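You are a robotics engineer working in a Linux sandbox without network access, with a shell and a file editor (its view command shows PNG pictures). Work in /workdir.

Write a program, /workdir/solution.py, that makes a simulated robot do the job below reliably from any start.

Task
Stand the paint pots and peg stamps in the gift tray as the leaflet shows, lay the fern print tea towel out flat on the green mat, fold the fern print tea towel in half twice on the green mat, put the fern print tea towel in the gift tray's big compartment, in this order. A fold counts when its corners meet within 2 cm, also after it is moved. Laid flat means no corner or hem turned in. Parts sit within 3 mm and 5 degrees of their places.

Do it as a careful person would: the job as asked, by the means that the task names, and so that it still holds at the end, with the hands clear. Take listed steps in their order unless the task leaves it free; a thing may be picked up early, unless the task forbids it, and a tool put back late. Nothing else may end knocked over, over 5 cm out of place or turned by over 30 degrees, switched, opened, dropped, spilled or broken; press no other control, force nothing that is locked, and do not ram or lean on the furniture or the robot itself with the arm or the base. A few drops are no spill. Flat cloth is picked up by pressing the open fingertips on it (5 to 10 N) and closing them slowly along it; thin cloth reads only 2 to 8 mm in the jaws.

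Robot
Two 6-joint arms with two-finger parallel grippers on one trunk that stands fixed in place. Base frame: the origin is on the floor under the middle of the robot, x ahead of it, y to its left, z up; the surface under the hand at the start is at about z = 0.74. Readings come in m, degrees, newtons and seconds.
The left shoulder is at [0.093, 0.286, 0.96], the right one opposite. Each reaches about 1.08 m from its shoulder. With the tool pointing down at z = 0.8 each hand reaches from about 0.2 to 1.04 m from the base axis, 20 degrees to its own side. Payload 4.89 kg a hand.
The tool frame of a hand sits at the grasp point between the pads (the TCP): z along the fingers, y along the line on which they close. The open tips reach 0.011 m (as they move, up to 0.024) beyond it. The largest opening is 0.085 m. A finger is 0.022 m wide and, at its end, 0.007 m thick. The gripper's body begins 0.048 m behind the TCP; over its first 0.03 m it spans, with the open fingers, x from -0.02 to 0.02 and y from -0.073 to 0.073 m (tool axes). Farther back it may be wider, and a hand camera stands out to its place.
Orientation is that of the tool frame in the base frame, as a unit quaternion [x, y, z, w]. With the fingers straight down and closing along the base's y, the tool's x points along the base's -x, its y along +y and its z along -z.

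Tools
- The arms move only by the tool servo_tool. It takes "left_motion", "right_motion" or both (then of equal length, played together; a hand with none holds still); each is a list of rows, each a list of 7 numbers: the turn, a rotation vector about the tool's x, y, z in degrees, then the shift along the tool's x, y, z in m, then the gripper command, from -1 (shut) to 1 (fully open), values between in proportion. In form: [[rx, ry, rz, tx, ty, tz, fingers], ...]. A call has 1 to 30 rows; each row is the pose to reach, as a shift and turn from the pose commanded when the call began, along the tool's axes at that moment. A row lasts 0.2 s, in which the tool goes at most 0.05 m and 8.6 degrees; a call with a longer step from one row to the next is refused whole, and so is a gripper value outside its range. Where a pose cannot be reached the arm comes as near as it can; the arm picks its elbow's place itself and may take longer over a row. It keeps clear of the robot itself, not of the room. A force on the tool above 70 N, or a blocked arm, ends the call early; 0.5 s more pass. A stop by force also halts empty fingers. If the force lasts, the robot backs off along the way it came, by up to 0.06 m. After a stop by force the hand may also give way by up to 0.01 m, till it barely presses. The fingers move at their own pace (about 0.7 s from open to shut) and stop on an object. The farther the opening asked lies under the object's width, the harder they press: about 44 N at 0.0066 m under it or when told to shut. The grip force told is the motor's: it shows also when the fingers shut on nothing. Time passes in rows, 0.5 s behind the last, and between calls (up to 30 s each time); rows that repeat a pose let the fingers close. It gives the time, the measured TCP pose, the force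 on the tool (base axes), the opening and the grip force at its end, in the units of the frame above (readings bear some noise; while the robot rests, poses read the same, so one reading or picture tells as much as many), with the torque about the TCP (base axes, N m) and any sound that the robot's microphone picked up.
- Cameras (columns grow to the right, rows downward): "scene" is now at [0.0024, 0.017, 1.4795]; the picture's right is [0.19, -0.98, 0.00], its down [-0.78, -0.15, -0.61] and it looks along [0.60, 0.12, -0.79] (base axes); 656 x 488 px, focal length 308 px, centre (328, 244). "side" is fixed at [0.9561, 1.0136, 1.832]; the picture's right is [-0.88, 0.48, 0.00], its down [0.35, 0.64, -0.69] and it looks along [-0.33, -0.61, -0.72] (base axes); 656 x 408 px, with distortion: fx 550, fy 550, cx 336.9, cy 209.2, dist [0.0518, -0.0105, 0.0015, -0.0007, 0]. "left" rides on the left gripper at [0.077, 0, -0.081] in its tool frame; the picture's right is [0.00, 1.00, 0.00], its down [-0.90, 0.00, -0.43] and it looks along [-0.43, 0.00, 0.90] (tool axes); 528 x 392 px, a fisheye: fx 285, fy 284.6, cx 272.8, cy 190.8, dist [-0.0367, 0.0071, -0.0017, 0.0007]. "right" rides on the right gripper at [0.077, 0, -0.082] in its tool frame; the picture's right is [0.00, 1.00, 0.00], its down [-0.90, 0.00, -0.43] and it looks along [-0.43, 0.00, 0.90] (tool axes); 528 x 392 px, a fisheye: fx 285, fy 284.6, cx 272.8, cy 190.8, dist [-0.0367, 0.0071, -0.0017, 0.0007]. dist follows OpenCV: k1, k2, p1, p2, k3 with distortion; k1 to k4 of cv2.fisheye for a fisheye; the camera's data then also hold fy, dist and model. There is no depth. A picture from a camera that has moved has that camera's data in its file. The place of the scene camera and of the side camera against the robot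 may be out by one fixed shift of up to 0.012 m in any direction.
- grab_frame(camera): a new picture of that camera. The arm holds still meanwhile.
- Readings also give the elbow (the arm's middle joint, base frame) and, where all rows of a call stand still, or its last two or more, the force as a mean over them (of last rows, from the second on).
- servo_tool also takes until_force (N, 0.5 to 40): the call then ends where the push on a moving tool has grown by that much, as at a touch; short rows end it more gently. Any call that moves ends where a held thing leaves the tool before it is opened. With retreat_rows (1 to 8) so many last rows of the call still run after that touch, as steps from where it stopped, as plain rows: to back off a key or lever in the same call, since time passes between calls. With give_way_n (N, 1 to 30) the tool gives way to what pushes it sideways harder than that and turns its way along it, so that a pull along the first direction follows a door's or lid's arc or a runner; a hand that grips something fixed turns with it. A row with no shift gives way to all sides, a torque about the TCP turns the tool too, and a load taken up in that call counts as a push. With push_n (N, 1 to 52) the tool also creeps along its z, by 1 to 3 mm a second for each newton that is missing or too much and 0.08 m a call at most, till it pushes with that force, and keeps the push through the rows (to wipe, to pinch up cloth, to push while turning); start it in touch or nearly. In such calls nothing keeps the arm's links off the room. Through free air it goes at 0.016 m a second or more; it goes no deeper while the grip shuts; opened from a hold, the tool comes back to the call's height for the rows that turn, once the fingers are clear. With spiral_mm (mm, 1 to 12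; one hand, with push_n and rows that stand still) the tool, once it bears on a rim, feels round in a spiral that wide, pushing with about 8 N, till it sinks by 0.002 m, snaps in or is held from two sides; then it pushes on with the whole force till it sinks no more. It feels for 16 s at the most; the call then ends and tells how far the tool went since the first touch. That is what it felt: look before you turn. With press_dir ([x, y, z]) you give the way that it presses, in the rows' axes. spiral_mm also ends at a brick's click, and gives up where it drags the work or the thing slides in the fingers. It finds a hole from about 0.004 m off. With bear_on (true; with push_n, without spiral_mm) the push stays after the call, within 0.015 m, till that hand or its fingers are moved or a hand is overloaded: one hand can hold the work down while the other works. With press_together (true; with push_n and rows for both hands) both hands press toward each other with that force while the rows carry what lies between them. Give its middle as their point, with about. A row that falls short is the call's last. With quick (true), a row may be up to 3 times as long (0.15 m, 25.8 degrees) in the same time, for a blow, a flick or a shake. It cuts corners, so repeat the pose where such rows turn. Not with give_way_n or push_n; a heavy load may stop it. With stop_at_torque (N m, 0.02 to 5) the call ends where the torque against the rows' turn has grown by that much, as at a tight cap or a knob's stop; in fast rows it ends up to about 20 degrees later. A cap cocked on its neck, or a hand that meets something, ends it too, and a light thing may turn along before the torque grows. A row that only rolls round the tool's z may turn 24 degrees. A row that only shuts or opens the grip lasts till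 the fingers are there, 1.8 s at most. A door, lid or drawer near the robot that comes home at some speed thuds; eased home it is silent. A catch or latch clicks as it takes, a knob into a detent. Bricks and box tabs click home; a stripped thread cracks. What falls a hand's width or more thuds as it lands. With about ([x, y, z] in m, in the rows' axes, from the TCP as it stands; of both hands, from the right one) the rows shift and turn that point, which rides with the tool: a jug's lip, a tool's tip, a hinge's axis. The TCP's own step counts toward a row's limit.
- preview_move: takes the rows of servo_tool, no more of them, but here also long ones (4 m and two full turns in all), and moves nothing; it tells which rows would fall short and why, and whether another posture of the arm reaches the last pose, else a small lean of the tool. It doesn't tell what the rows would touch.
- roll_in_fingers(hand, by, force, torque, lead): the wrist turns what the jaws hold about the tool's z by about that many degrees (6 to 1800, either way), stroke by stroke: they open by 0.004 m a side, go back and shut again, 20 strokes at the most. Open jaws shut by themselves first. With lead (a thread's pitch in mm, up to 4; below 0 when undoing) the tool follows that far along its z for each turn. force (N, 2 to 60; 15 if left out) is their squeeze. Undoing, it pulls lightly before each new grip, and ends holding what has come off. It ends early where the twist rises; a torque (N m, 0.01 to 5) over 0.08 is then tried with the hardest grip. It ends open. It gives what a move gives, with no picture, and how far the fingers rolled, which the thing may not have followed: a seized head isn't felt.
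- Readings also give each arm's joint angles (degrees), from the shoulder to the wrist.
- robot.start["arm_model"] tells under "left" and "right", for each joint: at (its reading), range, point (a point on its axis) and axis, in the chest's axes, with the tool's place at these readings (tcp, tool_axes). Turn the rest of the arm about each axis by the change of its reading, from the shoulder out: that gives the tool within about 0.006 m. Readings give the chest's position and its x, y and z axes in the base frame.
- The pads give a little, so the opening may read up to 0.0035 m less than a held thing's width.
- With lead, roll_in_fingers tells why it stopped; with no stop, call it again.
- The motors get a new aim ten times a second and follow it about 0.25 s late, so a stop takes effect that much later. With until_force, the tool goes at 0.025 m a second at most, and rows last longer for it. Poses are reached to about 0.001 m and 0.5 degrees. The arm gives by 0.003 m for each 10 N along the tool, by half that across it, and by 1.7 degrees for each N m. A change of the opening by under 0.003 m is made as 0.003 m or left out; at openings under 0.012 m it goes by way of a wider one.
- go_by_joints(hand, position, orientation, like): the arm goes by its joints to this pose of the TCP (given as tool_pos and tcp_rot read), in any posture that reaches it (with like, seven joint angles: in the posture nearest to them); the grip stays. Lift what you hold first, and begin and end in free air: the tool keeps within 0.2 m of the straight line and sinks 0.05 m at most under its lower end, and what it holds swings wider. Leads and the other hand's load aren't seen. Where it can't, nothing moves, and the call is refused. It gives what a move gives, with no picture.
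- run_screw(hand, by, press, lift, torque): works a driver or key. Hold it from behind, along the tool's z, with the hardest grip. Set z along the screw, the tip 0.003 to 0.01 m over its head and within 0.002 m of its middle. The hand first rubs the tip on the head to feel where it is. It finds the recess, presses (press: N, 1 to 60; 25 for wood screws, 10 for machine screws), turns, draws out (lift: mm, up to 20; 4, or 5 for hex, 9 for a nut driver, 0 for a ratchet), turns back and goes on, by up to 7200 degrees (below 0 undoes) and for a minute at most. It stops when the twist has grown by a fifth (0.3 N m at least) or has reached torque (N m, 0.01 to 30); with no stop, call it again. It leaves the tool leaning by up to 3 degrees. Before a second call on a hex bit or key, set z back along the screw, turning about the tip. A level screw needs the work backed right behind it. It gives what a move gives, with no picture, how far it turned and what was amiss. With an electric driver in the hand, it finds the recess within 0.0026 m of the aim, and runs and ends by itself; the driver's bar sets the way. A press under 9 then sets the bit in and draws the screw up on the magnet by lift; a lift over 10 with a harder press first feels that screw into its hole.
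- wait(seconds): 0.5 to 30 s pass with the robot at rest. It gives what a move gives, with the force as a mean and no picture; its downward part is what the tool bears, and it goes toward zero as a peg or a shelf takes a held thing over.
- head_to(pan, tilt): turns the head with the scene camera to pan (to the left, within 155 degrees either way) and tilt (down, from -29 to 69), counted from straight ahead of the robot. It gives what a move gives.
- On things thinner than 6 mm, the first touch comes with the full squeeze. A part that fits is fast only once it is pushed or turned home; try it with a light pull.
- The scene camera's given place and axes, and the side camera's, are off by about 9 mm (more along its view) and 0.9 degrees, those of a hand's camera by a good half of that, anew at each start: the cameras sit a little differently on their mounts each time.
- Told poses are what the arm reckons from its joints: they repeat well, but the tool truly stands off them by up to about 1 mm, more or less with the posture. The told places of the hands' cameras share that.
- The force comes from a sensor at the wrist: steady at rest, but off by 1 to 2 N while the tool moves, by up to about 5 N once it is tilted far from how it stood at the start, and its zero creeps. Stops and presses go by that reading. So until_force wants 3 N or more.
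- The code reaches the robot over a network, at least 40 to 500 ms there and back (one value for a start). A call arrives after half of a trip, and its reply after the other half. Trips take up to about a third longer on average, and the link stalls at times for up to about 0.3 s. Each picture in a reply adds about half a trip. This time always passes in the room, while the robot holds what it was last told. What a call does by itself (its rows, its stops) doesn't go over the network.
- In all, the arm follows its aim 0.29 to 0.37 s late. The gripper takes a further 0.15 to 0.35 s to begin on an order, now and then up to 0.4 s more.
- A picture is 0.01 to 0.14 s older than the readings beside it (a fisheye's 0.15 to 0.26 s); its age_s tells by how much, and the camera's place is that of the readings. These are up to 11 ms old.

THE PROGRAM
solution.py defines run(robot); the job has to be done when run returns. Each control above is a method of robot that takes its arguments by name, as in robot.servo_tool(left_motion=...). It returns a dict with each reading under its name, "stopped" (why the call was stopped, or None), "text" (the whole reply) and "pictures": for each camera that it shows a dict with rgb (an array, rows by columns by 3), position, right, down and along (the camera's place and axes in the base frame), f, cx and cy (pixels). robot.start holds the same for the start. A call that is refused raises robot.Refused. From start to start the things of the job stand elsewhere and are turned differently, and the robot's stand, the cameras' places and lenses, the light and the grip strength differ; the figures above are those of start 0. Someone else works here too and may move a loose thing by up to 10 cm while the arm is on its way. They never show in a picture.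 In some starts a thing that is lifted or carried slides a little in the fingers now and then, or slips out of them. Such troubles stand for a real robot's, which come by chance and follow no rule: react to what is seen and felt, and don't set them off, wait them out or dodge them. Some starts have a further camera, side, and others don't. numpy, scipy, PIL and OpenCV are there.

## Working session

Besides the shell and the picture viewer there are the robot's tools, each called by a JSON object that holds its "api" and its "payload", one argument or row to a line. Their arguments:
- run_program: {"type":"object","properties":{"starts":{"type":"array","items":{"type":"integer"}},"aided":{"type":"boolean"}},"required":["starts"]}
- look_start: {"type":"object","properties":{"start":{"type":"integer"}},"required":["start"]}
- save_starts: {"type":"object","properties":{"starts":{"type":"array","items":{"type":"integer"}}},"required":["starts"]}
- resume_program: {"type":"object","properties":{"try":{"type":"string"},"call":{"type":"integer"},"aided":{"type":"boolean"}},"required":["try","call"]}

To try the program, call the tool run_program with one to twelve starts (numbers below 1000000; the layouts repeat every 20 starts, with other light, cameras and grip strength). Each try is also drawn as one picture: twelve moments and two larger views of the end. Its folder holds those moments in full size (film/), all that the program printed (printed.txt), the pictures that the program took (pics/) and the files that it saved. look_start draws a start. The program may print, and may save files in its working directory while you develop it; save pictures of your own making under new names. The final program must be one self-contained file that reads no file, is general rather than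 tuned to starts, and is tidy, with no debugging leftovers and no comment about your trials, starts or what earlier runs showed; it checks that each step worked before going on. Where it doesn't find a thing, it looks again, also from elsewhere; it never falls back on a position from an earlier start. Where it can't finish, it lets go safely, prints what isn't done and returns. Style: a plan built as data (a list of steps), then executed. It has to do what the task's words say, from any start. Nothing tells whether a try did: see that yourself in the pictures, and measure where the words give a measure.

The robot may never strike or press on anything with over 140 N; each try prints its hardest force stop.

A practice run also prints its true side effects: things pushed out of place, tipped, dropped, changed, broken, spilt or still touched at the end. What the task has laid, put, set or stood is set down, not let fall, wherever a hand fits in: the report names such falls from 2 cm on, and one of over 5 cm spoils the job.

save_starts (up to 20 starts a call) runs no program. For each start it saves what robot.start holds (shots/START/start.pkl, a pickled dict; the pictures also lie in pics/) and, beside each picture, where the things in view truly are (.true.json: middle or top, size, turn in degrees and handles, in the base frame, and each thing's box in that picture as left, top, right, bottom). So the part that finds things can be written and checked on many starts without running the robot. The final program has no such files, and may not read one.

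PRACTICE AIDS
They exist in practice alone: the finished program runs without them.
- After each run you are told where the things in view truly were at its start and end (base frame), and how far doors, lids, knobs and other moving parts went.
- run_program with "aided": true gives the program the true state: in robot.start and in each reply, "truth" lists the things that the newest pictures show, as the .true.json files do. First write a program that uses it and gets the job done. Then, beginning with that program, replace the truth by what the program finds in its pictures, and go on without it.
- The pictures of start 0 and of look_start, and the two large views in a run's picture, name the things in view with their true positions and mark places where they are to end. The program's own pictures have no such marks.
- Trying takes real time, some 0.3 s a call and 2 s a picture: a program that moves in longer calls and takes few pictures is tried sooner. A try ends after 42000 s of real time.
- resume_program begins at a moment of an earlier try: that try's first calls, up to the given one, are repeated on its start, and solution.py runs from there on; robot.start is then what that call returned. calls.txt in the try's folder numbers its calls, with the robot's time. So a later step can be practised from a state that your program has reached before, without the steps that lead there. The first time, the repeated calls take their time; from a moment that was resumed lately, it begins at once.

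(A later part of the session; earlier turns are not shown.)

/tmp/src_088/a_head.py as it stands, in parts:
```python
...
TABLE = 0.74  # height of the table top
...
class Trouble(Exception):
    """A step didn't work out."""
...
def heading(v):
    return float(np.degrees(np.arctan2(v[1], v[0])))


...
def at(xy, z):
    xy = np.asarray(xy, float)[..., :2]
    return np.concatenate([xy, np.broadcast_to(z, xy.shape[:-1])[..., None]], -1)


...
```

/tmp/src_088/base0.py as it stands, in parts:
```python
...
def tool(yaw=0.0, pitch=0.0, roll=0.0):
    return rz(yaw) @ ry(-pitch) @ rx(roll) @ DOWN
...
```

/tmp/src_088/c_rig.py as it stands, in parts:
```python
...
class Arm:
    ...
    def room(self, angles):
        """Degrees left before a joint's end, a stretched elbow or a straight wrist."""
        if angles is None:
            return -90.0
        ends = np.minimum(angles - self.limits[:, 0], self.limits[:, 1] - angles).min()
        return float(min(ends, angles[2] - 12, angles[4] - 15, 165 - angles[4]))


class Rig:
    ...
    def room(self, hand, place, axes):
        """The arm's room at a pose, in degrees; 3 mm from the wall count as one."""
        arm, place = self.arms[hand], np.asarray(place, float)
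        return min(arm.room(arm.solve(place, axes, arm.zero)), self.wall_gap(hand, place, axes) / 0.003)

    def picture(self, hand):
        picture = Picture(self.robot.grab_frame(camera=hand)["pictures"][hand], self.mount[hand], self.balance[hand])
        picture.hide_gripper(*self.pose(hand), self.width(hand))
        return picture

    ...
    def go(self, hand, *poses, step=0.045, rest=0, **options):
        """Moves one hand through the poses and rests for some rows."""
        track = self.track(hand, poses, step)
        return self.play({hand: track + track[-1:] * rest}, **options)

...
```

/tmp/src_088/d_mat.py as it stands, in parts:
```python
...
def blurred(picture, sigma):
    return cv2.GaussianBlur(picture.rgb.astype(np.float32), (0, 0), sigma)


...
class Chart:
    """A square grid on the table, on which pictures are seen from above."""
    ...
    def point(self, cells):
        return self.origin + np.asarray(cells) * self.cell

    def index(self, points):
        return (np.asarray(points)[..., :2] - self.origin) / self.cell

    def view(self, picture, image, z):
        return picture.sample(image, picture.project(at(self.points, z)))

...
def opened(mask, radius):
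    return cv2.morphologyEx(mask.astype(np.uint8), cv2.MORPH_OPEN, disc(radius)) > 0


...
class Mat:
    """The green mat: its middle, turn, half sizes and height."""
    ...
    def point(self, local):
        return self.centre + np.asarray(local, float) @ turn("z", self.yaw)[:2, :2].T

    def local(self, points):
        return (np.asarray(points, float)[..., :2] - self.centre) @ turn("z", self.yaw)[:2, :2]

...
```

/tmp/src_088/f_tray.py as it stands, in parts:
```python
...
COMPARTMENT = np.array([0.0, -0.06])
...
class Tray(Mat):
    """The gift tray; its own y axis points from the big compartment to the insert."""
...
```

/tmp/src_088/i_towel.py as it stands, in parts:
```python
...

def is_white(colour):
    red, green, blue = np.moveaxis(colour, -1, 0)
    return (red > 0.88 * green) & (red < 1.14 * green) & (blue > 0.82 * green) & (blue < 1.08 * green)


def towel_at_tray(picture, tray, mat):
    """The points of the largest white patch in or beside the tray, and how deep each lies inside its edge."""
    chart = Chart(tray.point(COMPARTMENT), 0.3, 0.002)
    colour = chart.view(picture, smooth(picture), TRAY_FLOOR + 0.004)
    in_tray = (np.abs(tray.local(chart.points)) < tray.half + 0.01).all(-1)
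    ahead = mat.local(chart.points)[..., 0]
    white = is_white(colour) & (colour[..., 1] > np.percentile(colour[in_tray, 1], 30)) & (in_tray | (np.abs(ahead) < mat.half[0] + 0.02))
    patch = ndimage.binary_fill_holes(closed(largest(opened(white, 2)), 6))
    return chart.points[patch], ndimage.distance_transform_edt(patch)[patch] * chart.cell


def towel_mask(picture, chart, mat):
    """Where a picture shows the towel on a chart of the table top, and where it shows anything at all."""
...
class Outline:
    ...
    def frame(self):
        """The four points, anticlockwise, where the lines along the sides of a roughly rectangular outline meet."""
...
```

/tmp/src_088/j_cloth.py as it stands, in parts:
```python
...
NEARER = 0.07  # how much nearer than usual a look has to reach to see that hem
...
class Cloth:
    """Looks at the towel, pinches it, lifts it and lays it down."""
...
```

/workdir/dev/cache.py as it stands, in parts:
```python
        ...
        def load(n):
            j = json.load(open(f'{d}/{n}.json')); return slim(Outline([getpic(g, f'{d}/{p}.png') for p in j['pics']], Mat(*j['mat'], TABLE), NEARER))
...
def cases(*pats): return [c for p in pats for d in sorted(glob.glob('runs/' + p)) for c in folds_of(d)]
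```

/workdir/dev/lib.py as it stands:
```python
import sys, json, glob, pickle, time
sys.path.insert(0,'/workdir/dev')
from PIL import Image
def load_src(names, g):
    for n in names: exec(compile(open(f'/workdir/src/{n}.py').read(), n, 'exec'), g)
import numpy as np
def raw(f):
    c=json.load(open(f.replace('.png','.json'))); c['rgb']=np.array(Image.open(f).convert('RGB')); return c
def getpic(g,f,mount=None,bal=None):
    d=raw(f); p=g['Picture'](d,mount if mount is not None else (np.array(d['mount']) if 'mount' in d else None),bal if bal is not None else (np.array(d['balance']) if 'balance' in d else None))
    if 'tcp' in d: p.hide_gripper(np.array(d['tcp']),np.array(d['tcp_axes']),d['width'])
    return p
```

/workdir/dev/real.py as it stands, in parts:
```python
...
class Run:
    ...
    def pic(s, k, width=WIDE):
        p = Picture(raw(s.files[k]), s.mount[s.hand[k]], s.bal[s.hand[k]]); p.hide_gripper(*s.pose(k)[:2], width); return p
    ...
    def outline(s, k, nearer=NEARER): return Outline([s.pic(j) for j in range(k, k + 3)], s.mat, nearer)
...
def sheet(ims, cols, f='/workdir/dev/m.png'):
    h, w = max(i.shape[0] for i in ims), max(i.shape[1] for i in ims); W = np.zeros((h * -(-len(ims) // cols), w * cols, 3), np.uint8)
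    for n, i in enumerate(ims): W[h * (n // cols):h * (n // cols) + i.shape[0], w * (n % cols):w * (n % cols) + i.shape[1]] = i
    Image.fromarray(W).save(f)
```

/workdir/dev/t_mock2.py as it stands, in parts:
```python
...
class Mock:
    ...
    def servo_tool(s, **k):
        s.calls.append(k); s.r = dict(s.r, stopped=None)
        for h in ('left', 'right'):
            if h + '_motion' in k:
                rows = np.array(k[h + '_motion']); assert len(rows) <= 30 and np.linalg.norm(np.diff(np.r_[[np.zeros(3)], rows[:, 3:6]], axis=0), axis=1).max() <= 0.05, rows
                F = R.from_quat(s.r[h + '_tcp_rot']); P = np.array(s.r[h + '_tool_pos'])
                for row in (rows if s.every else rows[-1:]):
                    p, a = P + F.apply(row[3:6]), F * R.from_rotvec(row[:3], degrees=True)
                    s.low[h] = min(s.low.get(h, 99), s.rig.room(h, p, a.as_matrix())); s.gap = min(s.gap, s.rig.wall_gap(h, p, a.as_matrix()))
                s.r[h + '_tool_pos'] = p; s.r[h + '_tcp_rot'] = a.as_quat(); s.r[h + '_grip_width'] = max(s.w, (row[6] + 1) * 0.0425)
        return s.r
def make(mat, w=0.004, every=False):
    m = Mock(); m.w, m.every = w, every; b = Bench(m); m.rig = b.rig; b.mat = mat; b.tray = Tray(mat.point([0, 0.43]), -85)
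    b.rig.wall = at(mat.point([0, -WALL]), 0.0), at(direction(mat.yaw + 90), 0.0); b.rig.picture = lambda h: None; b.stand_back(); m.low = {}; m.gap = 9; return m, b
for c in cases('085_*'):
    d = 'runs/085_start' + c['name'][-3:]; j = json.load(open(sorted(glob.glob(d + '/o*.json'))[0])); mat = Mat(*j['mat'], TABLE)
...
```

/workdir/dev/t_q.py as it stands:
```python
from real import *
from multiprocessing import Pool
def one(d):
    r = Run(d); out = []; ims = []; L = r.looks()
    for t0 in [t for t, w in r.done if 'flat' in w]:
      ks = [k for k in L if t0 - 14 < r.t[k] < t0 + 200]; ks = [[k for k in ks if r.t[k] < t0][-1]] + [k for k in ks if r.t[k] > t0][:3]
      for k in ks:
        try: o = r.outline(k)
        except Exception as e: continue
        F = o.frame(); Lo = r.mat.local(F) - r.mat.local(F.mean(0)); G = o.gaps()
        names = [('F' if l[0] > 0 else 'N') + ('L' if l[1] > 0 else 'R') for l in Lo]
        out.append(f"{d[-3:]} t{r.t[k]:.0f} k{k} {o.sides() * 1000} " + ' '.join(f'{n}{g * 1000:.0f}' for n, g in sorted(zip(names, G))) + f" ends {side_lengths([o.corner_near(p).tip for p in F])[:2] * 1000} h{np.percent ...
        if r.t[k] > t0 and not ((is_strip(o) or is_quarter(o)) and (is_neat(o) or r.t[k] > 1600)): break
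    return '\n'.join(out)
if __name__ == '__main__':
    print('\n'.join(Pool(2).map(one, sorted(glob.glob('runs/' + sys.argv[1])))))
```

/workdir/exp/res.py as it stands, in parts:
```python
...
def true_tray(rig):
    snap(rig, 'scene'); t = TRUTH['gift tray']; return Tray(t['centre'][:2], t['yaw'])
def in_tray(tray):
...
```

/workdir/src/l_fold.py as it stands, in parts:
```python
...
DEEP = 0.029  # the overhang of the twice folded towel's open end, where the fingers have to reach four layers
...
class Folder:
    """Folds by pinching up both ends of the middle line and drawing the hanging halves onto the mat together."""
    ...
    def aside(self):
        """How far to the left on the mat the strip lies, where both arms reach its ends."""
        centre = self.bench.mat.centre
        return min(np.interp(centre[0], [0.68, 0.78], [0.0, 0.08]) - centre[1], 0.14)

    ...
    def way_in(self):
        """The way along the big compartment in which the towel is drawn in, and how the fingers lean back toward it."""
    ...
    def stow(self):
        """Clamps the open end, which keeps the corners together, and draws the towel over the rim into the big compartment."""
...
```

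```bash
cd /workdir; cat > dev/t_e.py <<'E'
from real import *
r = Run('runs/' + sys.argv[1]); ims = []
for k in map(int, sys.argv[2:]):
    o = r.outline(k)
    for j in range(3):
        p = r.pic(k + j); ch = o.chart; im = np.clip(ch.view(p, p.rgb.astype(np.float32), TABLE), 0, 255).astype(np.uint8); m = towel_mask(p, ch, r.mat)[0]
        im[m & ~ndimage.binary_erosion(m)] = (255, 0, 0)
        for q in ch.index(o.points).astype(int): cv2.circle(im, tuple(int(v) for v in q), 0, (0, 0, 255))
        cv2.polylines(im, [ch.index(o.frame()).astype(np.int32)], True, (255, 255, 0))
        ims.append(np.ascontiguousarray(im.transpose(1, 0, 2)[::-1, ::-1]))
sheet(ims, 3); print(r.bal['left'] * 1000, r.bal['right'] * 1000)
E
python dev/t_e.py 088_start199 98 103 233; cat src/d_mat.py | sed -n 1,24p; sed -n '/^def is_mat/,/^def sight_mat/p;/^def white_balance/,/^def calibrate/p' src/d_mat.py; grep -n "def smooth" -A5 src/*.py
```

```text
[ 957. 1000. 1029.] [ 976. 1000. 1048.]
# ---------------------------------------------------------------- the mat, and the hand cameras' true mounts

MAT_TINT = np.array([0.66, 1.0, 0.79])  # red, green and blue of the mat in white light


@functools.lru_cache(maxsize=8)
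def blurred(picture, sigma):
    return cv2.GaussianBlur(picture.rgb.astype(np.float32), (0, 0), sigma)


def smooth(picture, sigma=0.8):
    return blurred(picture, sigma) * picture.balance.astype(np.float32)


def is_mat(colour):
    red, green, blue = np.moveaxis(colour, -1, 0)
    return (green > 25) & (red < 0.86 * green) & (red > 0.42 * green) & (blue < 0.97 * green) & (blue > 0.62 * green)


def is_wood(colour):
    red, green, blue = np.moveaxis(colour, -1, 0)
    return (green > 50) & (red > 1.03 * green) & (red < 1.35 * green) & (blue < 0.88 * green) & (blue > 0.55 * green)


def is_mat(colour):
    red, green, blue = np.moveaxis(colour, -1, 0)
    return (green > 25) & (red < 0.86 * green) & (red > 0.42 * green) & (blue < 0.97 * green) & (blue > 0.62 * green)


def is_wood(colour):
    red, green, blue = np.moveaxis(colour, -1, 0)
    return (green > 50) & (red > 1.03 * green) & (red < 1.35 * green) & (blue < 0.88 * green) & (blue > 0.55 * green)


class Chart:
    """A square grid on the table, on which pictures are seen from above."""

    def __init__(self, centre, half, cell):
        self.cell = cell
        self.origin = np.asarray(centre, float)[:2] - half
        columns, rows = np.ceil(2 * np.broadcast_to(half, 2) / cell).astype(int)
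        self.points = self.point(np.stack(np.meshgrid(np.arange(columns), np.arange(rows)), -1))

    def point(self, cells):
        return self.origin + np.asarray(cells) * self.cell

    def index(self, points):
        return (np.asarray(points)[..., :2] - self.origin) / self.cell

    def view(self, picture, image, z):
        return picture.sample(image, picture.project(at(self.points, z)))

    def lookup(self, image, points):
        column, row = np.moveaxis(np.round(self.index(points)).astype(int), -1, 0)
        return image[np.clip(row, 0, image.shape[0] - 1), np.clip(column, 0, image.shape[1] - 1)]


def disc(radius):
    return cv2.getStructuringElement(cv2.MORPH_ELLIPSE, (2 * int(round(radius)) + 1,) * 2)


def opened(mask, radius):
    return cv2.morphologyEx(mask.astype(np.uint8), cv2.MORPH_OPEN, disc(radius)) > 0


def closed(mask, radius):
    return cv2.morphologyEx(mask.astype(np.uint8), cv2.MORPH_CLOSE, disc(radius)) > 0


def largest(mask):
    labels, count = ndimage.label(mask)
    return labels == 1 + np.argmax(np.bincount(labels.ravel())[1:]) if count else mask


def find_edges(picture, image, points, outward, reach):
    """Pixels of the steepest rise of image along outward, within reach pixels of the points; also the ways."""
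    pixels = picture.project(points)
    ways = picture.project(points + 0.001 * outward) - pixels
    ways /= np.maximum(np.linalg.norm(ways, axis=1, keepdims=True), 1e-9)
    steps = np.arange(-reach - 1, reach + 1.01, 0.5)
    profiles = picture.sample(image, pixels[:, None] + steps[:, None] * ways[:, None])
    slopes = profiles[:, 4:] - profiles[:, :-4]
    best, row = np.clip(slopes.argmax(1), 1, slopes.shape[1] - 2), np.arange(len(points))
    before, peak, after = slopes[row, best - 1], slopes[row, best], slopes[row, best + 1]
    shift = np.clip(0.5 * (before - after) / np.minimum(before - 2 * peak + after, -1e-6), -1, 1)
    return pixels + (steps[best + 2] + 0.5 * shift)[:, None] * ways, ways, peak


class Mat:
    """The green mat: its middle, turn, half sizes and height."""

    def __init__(self, centre, yaw, half, z):
        self.centre, self.yaw, self.half, self.z = np.array(centre, float), float(yaw), np.array(half, float), z

    def point(self, local):
        return self.centre + np.asarray(local, float) @ turn("z", self.yaw)[:2, :2].T

    def local(self, points):
        return (np.asarray(points, float)[..., :2] - self.centre) @ turn("z", self.yaw)[:2, :2]

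    def border(self):
        """Points along the four sides, with each one's outward normal in the mat's own axes."""
        normals = np.repeat([[1, 0], [-1, 0], [0, 1], [0, -1]], 50, axis=0)
        along = np.tile(np.linspace(-0.96, 0.96, 50), 4)[:, None] * np.abs(normals[:, ::-1])
        return self.point((normals + along) * self.half), normals


def sight_mat(pictures):
def white_balance(pictures, mat):
    grid = np.stack(np.meshgrid(*[np.linspace(-0.95, 0.95, 40)] * 2), -1) * mat.half
    colours = np.concatenate([p.sample(smooth(p), p.project(at(mat.point(grid), mat.z))).reshape(-1, 3) / p.balance
                              for p in pictures])
    colours = colours[is_mat(colours)]
    return MAT_TINT / np.median(colours / colours[:, 1:2], axis=0)


def calibrate(views, mat):
src/d_mat.py:11:def smooth(picture, sigma=0.8):
src/d_mat.py-12-    return blurred(picture, sigma) * picture.balance.astype(np.float32)
src/d_mat.py-13-
src/d_mat.py-14-
src/d_mat.py-15-def is_mat(colour):
src/d_mat.py-16-    red, green, blue = np.moveaxis(colour, -1, 0)
--
src/j_cloth.py:242:    def smooth_out(self):
src/j_cloth.py-243-        """Lets go by undoing the pinch: the loose end is swept under the outer finger, which draws the ridge flat."""
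src/j_cloth.py-244-        rig, tracks = self.rig, {}
src/j_cloth.py-245-        for hand in (h for h, grip in self.held.items() if not grip.centred):
src/j_cloth.py-246-            axes, spot = rig.aim[hand][1], self.tips(hand)[:2]
src/j_cloth.py-247-            way = self.outward[hand] * unit(axes[:2, 1])
```

View /workdir/dev/m.png

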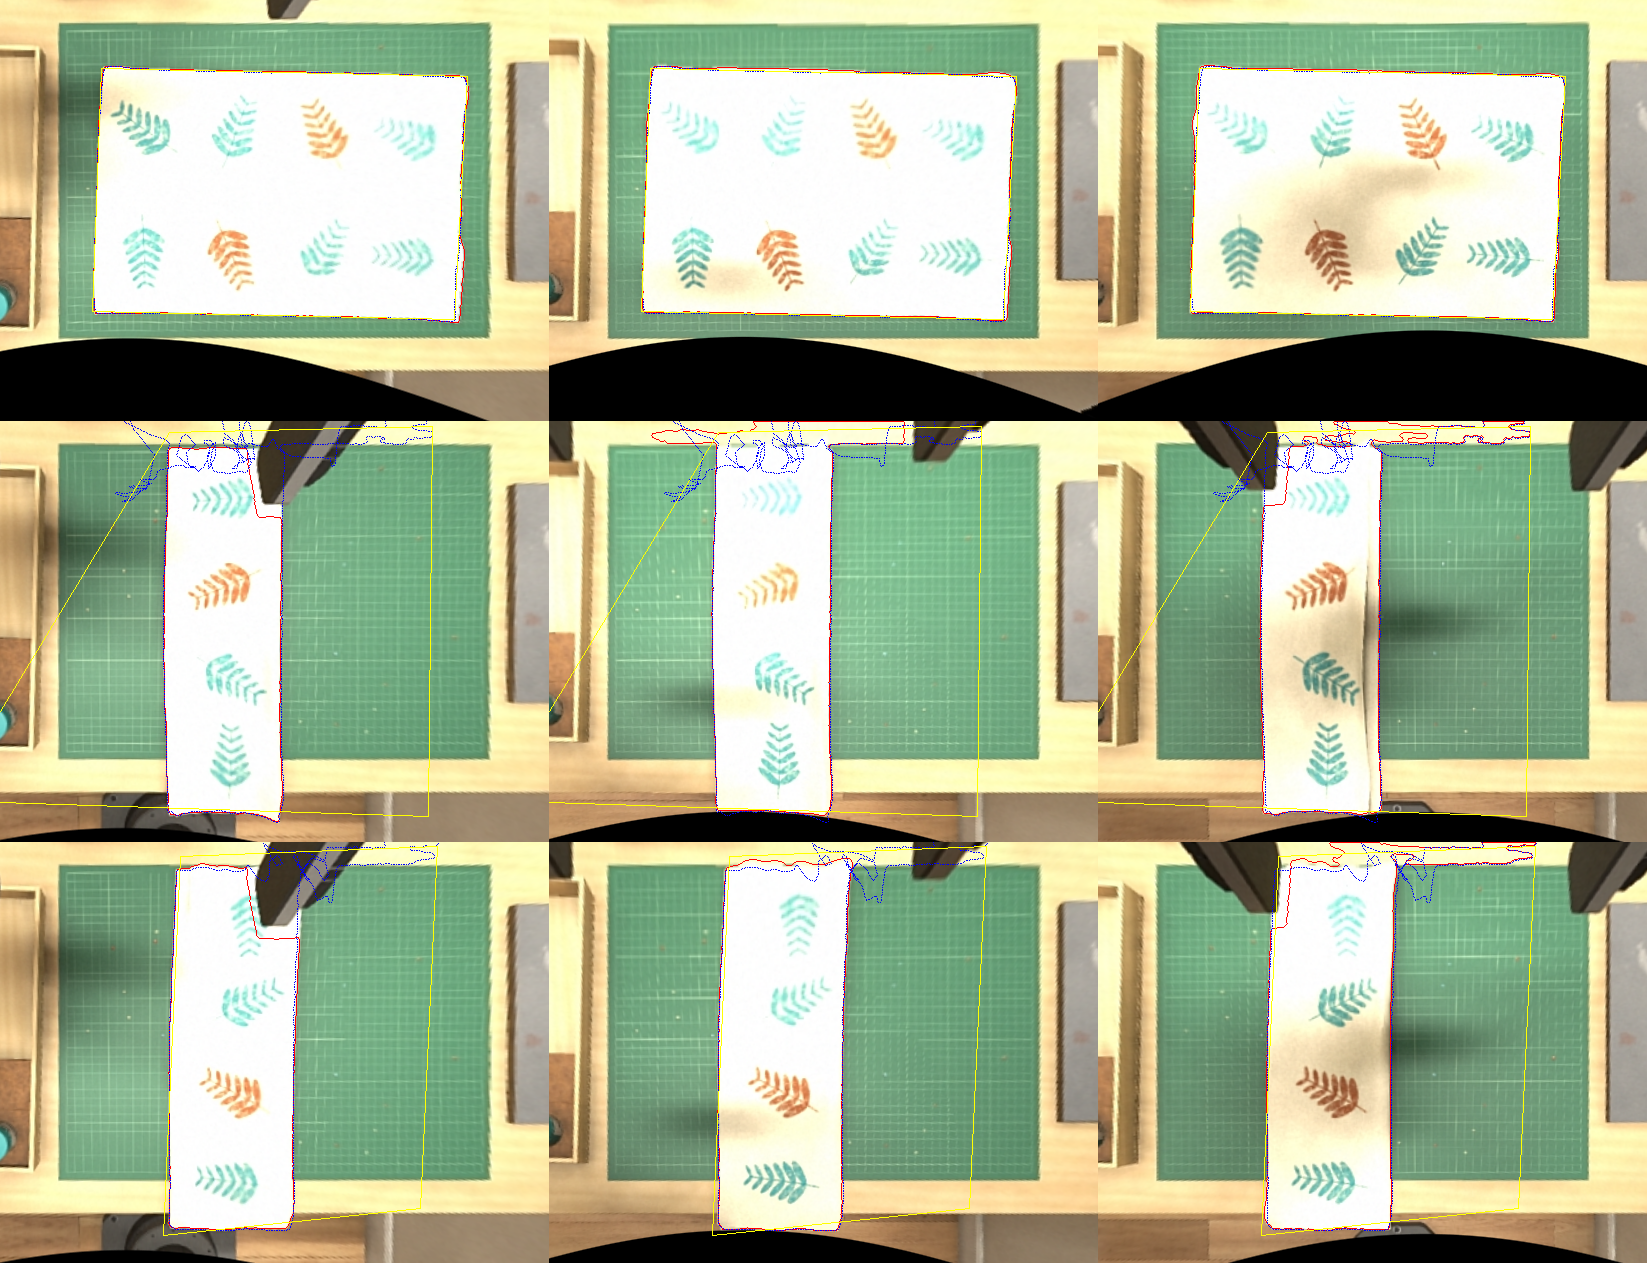

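```bash
cd /workdir; cat > dev/t_w.py <<'E'
from real import *
import matplotlib
E
cat > dev/t_w.py <<'E'
from real import *
for d, k in (('088_start199', 103), ('088_start199', 233), ('088_start180', 94), ('088_start182', 82), ('088_start183', 184), ('088_start185', 91), ('088_start186', 144), ('088_start188', 99), ('088_start191', 149), ('088_start193', 163), ('088_start194', 142), ('088_start195', 80), ('088_start197', 216)):
    r = Run('runs/' + d)
    for j in (1, 2):
        p = r.pic(k + j); ch = Chart(r.mat.point([-NEARER / 2, 0.0]), r.mat.half + [0.028 + NEARER / 2, 0.07], 0.002); L = r.mat.local(ch.points)
        col = ch.view(p, blurred(p, 0.6), TABLE); seen = ch.view(p, p.clear.astype(np.float32), TABLE) > 0.99
        on = (np.abs(L) < r.mat.half - 0.005).all(-1); cl = on & is_white(col * p.balance) & seen & (col[..., 1] > 100); ys = L[cl][:, 1]; y0, y1 = np.percentile(ys, [1, 99])
        wood = seen & (np.abs(L[..., 0]) > r.mat.half[0] + 0.005) & (L[..., 0] > -r.mat.half[0] - 0.035) & ((L[..., 1] < y0 - 0.02) | (L[..., 1] > y1 + 0.02)) & (np.abs(L[..., 1]) < 0.26)
        W, C = col[wood], col[cl]; wb = W * p.balance
        print(d[-3:], j, 'wood', np.median(W, 0), 'p99.5', np.percentile(W, 99.5, 0), 'b/g', np.percentile(wb[:, 2] / wb[:, 1], [50, 99.5]) * 100, 'white%', round(is_white(wb).mean() * 100), '| cloth p10', np.percentile(C, 10, 0), 'med', np.median(C, 0), p.balance * 100)
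E
python dev/t_w.py
```

```text
199 1 wood [254. 254. 191.] p99.5 [255. 255. 223.] b/g [77. 90.] white% 16 | cloth p10 [250. 253. 234.] med [254. 255. 254.] [ 96. 100. 103.]
199 2 wood [255. 244. 180.] p99.5 [255. 255. 212.] b/g [76. 85.] white% 18 | cloth p10 [228. 215. 176.] med [254. 254. 220.] [ 96. 100. 103.]
199 1 wood [254. 225. 164.] p99.5 [255. 255. 194.] b/g [75. 78.] white% 0 | cloth p10 [248. 249. 217.] med [254. 255. 254.] [ 96. 100. 103.]
199 2 wood [255. 244. 180.] p99.5 [255. 255. 212.] b/g [76. 86.] white% 19 | cloth p10 [238. 221. 181.] med [254. 254. 231.] [ 96. 100. 103.]
180 1 wood [201. 173. 128.] p99.5 [220. 198. 148.] b/g [75. 79.] white% 0 | cloth p10 [207. 205. 178.] med [224. 221. 200.] [ 98. 100. 103.]
180 2 wood [220. 188. 138.] p99.5 [241. 212. 158.] b/g [75. 77.] white% 0 | cloth p10 [193. 183. 151.] med [243. 235. 204.] [ 98. 100. 103.]
182 1 wood [216. 194. 153.] p99.5 [245. 223. 174.] b/g [75. 79.] white% 0 | cloth p10 [233. 235. 212.] med [254. 254. 245.] [104. 100.  96.]
182 2 wood [204. 183. 142.] p99.5 [237. 216. 169.] b/g [75. 77.] white% 0 | cloth p10 [171. 168. 147.] med [227. 227. 204.] [104. 100.  96.]
183 1 wood [190. 159. 120.] p99.5 [223. 192. 146.] b/g [75. 78.] white% 0 | cloth p10 [175. 164. 141.] med [224. 217. 195.] [ 98. 100. 101.]
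183 2 wood [168. 141. 106.] p99.5 [213. 184. 140.] b/g [75. 77.] white% 0 | cloth p10 [143. 133. 112.] med [203. 192. 169.] [ 98. 100. 101.]
185 1 wood [208. 181. 141.] p99.5 [236. 207. 161.] b/g [75. 81.] white% 0 | cloth p10 [229. 226. 204.] med [252. 245. 226.] [100. 100.  96.]
185 2 wood [210. 182. 141.] p99.5 [228. 199. 156.] b/g [75. 76.] white% 0 | cloth p10 [185. 178. 155.] med [241. 232. 209.] [100. 100.  96.]
186 1 wood [222. 179. 130.] p99.5 [249. 205. 150.] b/g [75. 78.] white% 0 | cloth p10 [226. 208. 175.] med [254. 247. 217.] [ 93. 100. 103.]
186 2 wood [225. 183. 134.] p99.5 [255. 216. 158.] b/g [75. 77.] white% 0 | cloth p10 [193. 170. 139.] med [243. 224. 189.] [ 93. 100. 103.]
188 1 wood [212. 179. 136.] p99.5 [237. 203. 156.] b/g [75. 78.] white% 0 | cloth p10 [196. 187. 162.] med [249. 237. 218.] [ 97. 100.  99.]
188 2 wood [198. 167. 128.] p99.5 [231. 199. 152.] b/g [75. 77.] white% 0 | cloth p10 [171. 159. 136.] med [233. 219. 195.] [ 97. 100.  99.]
191 1 wood [215. 187. 143.] p99.5 [240. 213. 162.] b/g [75. 79.] white% 0 | cloth p10 [233. 231. 203.] med [254. 254. 234.] [101. 100.  99.]
191 2 wood [220. 191. 146.] p99.5 [249. 222. 170.] b/g [75. 77.] white% 0 | cloth p10 [189. 179. 153.] med [242. 236. 207.] [101. 100.  99.]
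193 1 wood [230. 200. 149.] p99.5 [244. 225. 174.] b/g [76. 79.] white% 0 | cloth p10 [228. 225. 198.] med [242. 243. 238.] [ 96. 100. 102.]
193 2 wood [225. 194. 143.] p99.5 [240. 218. 169.] b/g [76. 79.] white% 0 | cloth p10 [181. 165. 135.] med [239. 236. 215.] [ 96. 100. 102.]
194 1 wood [161. 137. 102.] p99.5 [188. 160. 119.] b/g [74. 77.] white% 0 | cloth p10 [158. 154. 134.] med [198. 189. 165.] [100. 100. 101.]
194 2 wood [161. 137. 102.] p99.5 [195. 166. 125.] b/g [75. 77.] white% 0 | cloth p10 [132. 125. 103.] med [175. 166. 143.] [100. 100. 101.]
195 1 wood [211. 174. 133.] p99.5 [248. 208. 157.] b/g [75. 79.] white% 0 | cloth p10 [234. 219. 192.] med [253. 240. 216.] [ 94. 100. 100.]
195 2 wood [224. 184. 138.] p99.5 [247. 205. 158.] b/g [74. 77.] white% 0 | cloth p10 [204. 187. 159.] med [253. 245. 217.] [ 94. 100. 100.]
197 1 wood [190. 171. 132.] p99.5 [220. 201. 157.] b/g [75. 79.] white% 0 | cloth p10 [205. 209. 185.] med [232. 237. 219.] [103. 100.  98.]
197 2 wood [208. 186. 143.] p99.5 [243. 223. 173.] b/g [75. 77.] white% 0 | cloth p10 [175. 172. 149.] med [228. 227. 201.] [103. 100.  98.]
```

```bash
cd /workdir; python - <<'E'
def sub(f, a, b, n=1):
    s = open('src/' + f).read(); assert s.count(a) == n, (f, a, s.count(a)); open('src/' + f, 'w').write(s.replace(a, b))
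sub('i_towel.py', '''def is_white(colour):
    red, green, blue = np.moveaxis(colour, -1, 0)
    return (red > 0.88 * green) & (red < 1.14 * green) & (blue > 0.82 * green) & (blue < 1.08 * green)
''', '''def is_white(colour, balance):
    """Where an image is neutral in colour, except where that comes from overexposed wood."""
    red, green, blue = np.moveaxis(colour, -1, 0)
    bright = (green > 247) & (blue < 243 * balance[2])
    glare = ndimage.binary_propagation(opened(bright & (blue < 0.8 * green), 1), mask=bright)
    return (red > 0.88 * green) & (red < 1.14 * green) & (blue > 0.82 * green) & (blue < 1.08 * green) & ~glare
''')
sub('i_towel.py', 'is_white(colour) &', 'is_white(colour, picture.balance) &', 2)
E
grep -n "is_white" src/*.py | wc -l; python dev/t_e.py 088_start199 103 233 108; awk '$2>1612 && $2<1700' runs/088_start193/calls.txt | cut -c1-170
```

```text
3
[ 957. 1000. 1029.] [ 976. 1000. 1048.]
794 1615.0 s servo_tool
795 1615.2 s grab_frame
796 1618.1 s servo_tool
797 1618.3 s grab_frame
798 1620.5 s servo_tool
799 1620.7 s grab_frame
800 1622.8 s servo_tool
801 1623.0 s grab_frame
802 1627.1 s servo_tool
803 1635.9 s servo_tool
804 1638.1 s servo_tool
805 1640.8 s servo_tool
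806 1646.8 s servo_tool
807 1653.6 s servo_tool
808 1655.0 s servo_tool
809 1656.8 s servo_tool
810 1658.2 s servo_tool
811 1659.7 s servo_tool
812 1660.7 s servo_tool
813 1662.1 s servo_tool
814 1665.5 s servo_tool
815 1665.7 s grab_frame
816 1667.8 s servo_tool
817 1668.0 s grab_frame
818 1670.2 s servo_tool
819 1670.4 s grab_frame
820 1673.1 s servo_tool
821 1673.3 s grab_frame
822 1675.4 s servo_tool
823 1675.6 s grab_frame
824 1677.7 s servo_tool
825 1677.9 s grab_frame
826 1680.8 s servo_tool
827 1681.1 s grab_frame
828 1682.5 s servo_tool
829 1684.1 s servo_tool
830 1685.3 s servo_tool
831 1692.7 s servo_tool
832 1698.3 s servo_tool
```

View /workdir/dev/m.png

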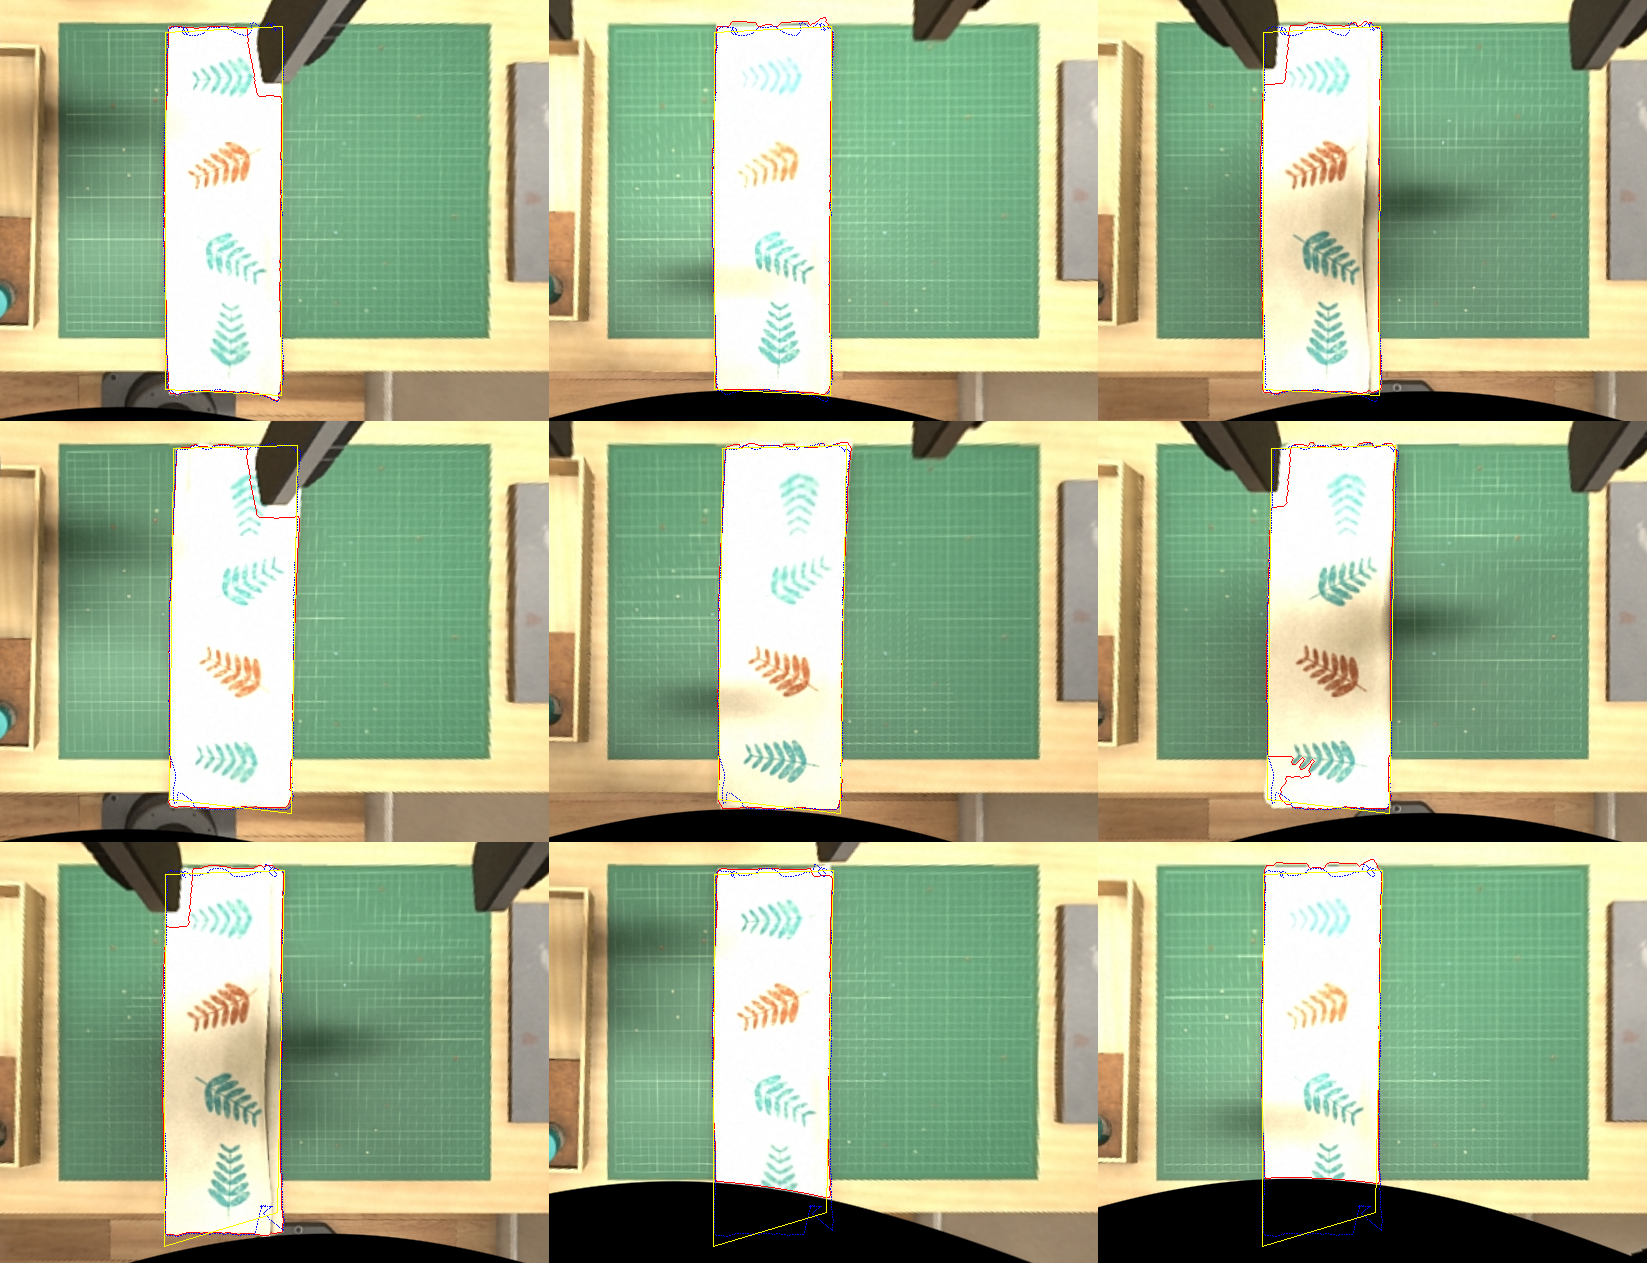

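```bash
cd /workdir; python - <<'E'
def sub(f, a, b, n=1):
    s = open('src/' + f).read(); assert s.count(a) == n, (f, a, s.count(a)); open('src/' + f, 'w').write(s.replace(a, b))
sub('i_towel.py', '''    bright = (green > 247) & (blue < 243 * balance[2])
    glare = ndimage.binary_propagation(opened(bright & (blue < 0.8 * green), 1), mask=bright)''', '''    bright = (green > 247) & (blue > 0.78 * green) & (blue < 243 * balance[2])
    glare = ndimage.binary_propagation(opened(bright & (blue < 0.83 * green), 2), mask=bright)''')
E
python dev/t_q.py '088_start199'; ls shots/13 shots/13/pics | head -20; cat > dev/t_mock3.py <<'E'
exec(open('dev/t_mock2.py').read().split("for c in cases")[0].replace("s.low[h] = min(", "s.log = getattr(s, 'log', {}); s.log[len(s.calls)] = min(s.log.get(len(s.calls), 99), round(s.rig.room(h, p, a.as_matrix()))); s.low[h] = min("))
import copy
c0 = cases('085_start119')[0]; m0 = Mat(*json.load(open('runs/085_start119/o01.json'))['mat'], TABLE)
def layout(n):
    T = {}
    for f in glob.glob(f'shots/{n}/**/*.true.json', recursive=True):
        j = json.load(open(f)); T.update({t['name']: t for t in (j['things'] if isinstance(j, dict) else j)})
    m = T['green mat']; return Mat((m.get('centre') or m.get('top'))[:2], 0, [0.19, 0.26], TABLE), Tray(T['gift tray']['centre'][:2], T['gift tray']['yaw'])
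def try_stow(mat, tray):
    m, b = make(mat, every=True); b.tray = tray; cl = Cloth(b); f = Folder(cl); o = copy.copy(c0['quarter'])
    o.points = o.points - o.frame().mean(0) + mat.point([0.11 - DEEP - 0.23, np.clip(f.aside(), -0.08, 0.08)]); cl.outline = o; cl.look = lambda *a: o
    def end(): raise Trouble('end')
    cl.look_at_tray = end; b.rig.go('left', (at(mat.point([0.05, -0.06]), TABLE + 0.32), tool(0, -22))); m.log = {}
    try: f.stow()
    except Trouble as e: assert str(e) == 'end', e
    w = f.way_in(); return f"way {heading(w[0]):.0f} lean {np.linalg.norm(w[1]):.0f} {list(m.log.values())}"
if __name__ == '__main__':
    for n in range(20):
        mat, tray = layout(n); print(n, mat.centre * 1000, tray.point(COMPARTMENT) * 1000, round(tray.yaw), try_stow(mat, tray))
E
python dev/t_mock3.py
```

```text
199 t1011 k98 [292. 293. 435. 438.] FL4 FR4 NL4 NR1 ends [294. 298.] h8 n
199 t1087 k103 [140. 142. 429. 443.] FL3 FR4 NL3 NR4 ends [127. 133.] h18 Sn
199 t1097 k106 [139. 142. 429. 443.] FL3 FR3 NL2 NR1 ends [135. 137.] h15 Sn
199 t1106 k109 [140. 141. 369. 377.] FL2 FR3 NL4 NR2 ends [136. 138.] h16 n
199 t2169 k228 [289. 296. 436. 437.] FL2 FR1 NL4 NR4 ends [289. 299.] h13 n
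199 t2242 k233 [148. 150. 434. 436.] FL6 FR4 NL6 NR4 ends [144. 148.] h11 Sn
199 t2252 k236 [148. 150. 431. 436.] FL4 FR1 NL6 NR3 ends [149. 149.] h13 Sn
199 t2261 k239 [148. 150. 379. 382.] FL6 FR3 NL3 NR3 ends [149. 150.] h11 n
shots/13:
pics
start.pkl

shots/13/pics:
000_left.json
000_left.png
000_left.true.json
000_right.json
000_right.png
000_right.true.json
000_scene.json
000_scene.png
000_scene.true.json
000_side.json
000_side.png
000_side.true.json
0 [575.  70.] [553. 498.] -98 way 82 lean 35 [32, 32, 33, 51, 58, 52, 45, 39, 39, 40, 46, 54, 54]
1 [775. -80.] [682. 346.] -82 way 98 lean 35 [-90, 48, 51, 37, 35, 43, 52, 67, 65, 60, 42, 42, 43]
2 [725.  70.] [772. 512.] 99 way 99 lean 35 [-90, 39, 41, 53, 35, 37, 46, 59, 67, 69, 44, 44, 44]
3 [775. -30.] [883. 384.] 77 way 77 lean 20 [-90, 42, 44, 44, 23, 25, 34, 43, 46, 42, 29, 29, 21]
4 [575.  70.] [529. 480.] -75 way 105 lean 35 [32, 32, 33, 51, 63, 67, 54, 44, 38, 36, 36, 41, 42]
5 [675.  70.] [658. 520.] -102 way 78 lean 35 [14, 39, 41, 56, 59, 62, 58, 54, 55, 58, 53, 53, 53]
6 [775.  20.] [770. 461.] -99 way 81 lean 35 [-90, 39, 41, 48, 47, 58, 64, 67, 67, 68, 48, 48, 44]
7 [675.  70.] [782. 602.] 127 way 127 lean 35 [14, 39, 41, 56, 24, 22, 23, 32, 51, 64, 40, 40, 40]
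8 [775. -30.] [901. 405.] 87 way 87 lean 35 [-90, 42, 44, 44, 22, 20, 21, 27, 37, 39, 25, 25, 15]
9 [725. -30.] [779. 496.] -167 way -167 lean 35 [-90, 39, 41, 53, 19, 17, 18, 21, 39, 66, 42, 42, 35]
10 [625.  70.] [797. 484.] 75 way 75 lean 35 [32, 35, 36, 54, 60, 62, 67, 67, 68, 62, 35, 35, 23]
11 [725.  70.] [675. 531.] -90 way 90 lean 35 [-90, 39, 41, 53, 54, 67, 67, 62, 62, 62, 49, 49, 49]
12 [675. -30.] [661. 409.] -72 way 108 lean 35 [-90, 39, 41, 56, 43, 45, 54, 67, 61, 55, 42, 42, 42]
13 [575. -30.] [579. 451.] -178 way 2 lean 35 [29, 32, 33, 51, 27, 18, 18, 21, 27, 42, 58, 60, 48]
14 [775.  20.] [856. 424.] 81 way 81 lean 35 [-90, 39, 41, 48, 31, 33, 41, 49, 54, 51, 30, 30, 19]
15 [575.  70.] [539. 556.] -178 way 2 lean 35 [32, 32, 33, 51, 18, 18, 20, 20, 25, 38, 54, 64, 55]
16 [675. -30.] [783. 491.] 140 way 140 lean 35 [-90, 39, 41, 56, 24, 22, 23, 29, 47, 67, 41, 41, 41]
17 [725.  70.] [834. 530.] 101 way 101 lean 35 [-90, 39, 41, 53, 23, 20, 24, 41, 52, 56, 43, 43, 43]
18 [675. -80.] [648. 356.] -86 way 94 lean 35 [-90, 39, 41, 56, 53, 57, 64, 64, 58, 55, 44, 44, 44]
19 [725. -30.] [779. 378.] 89 way 89 lean 35 [-90, 39, 41, 53, 33, 35, 44, 58, 67, 69, 44, 44, 44]
```

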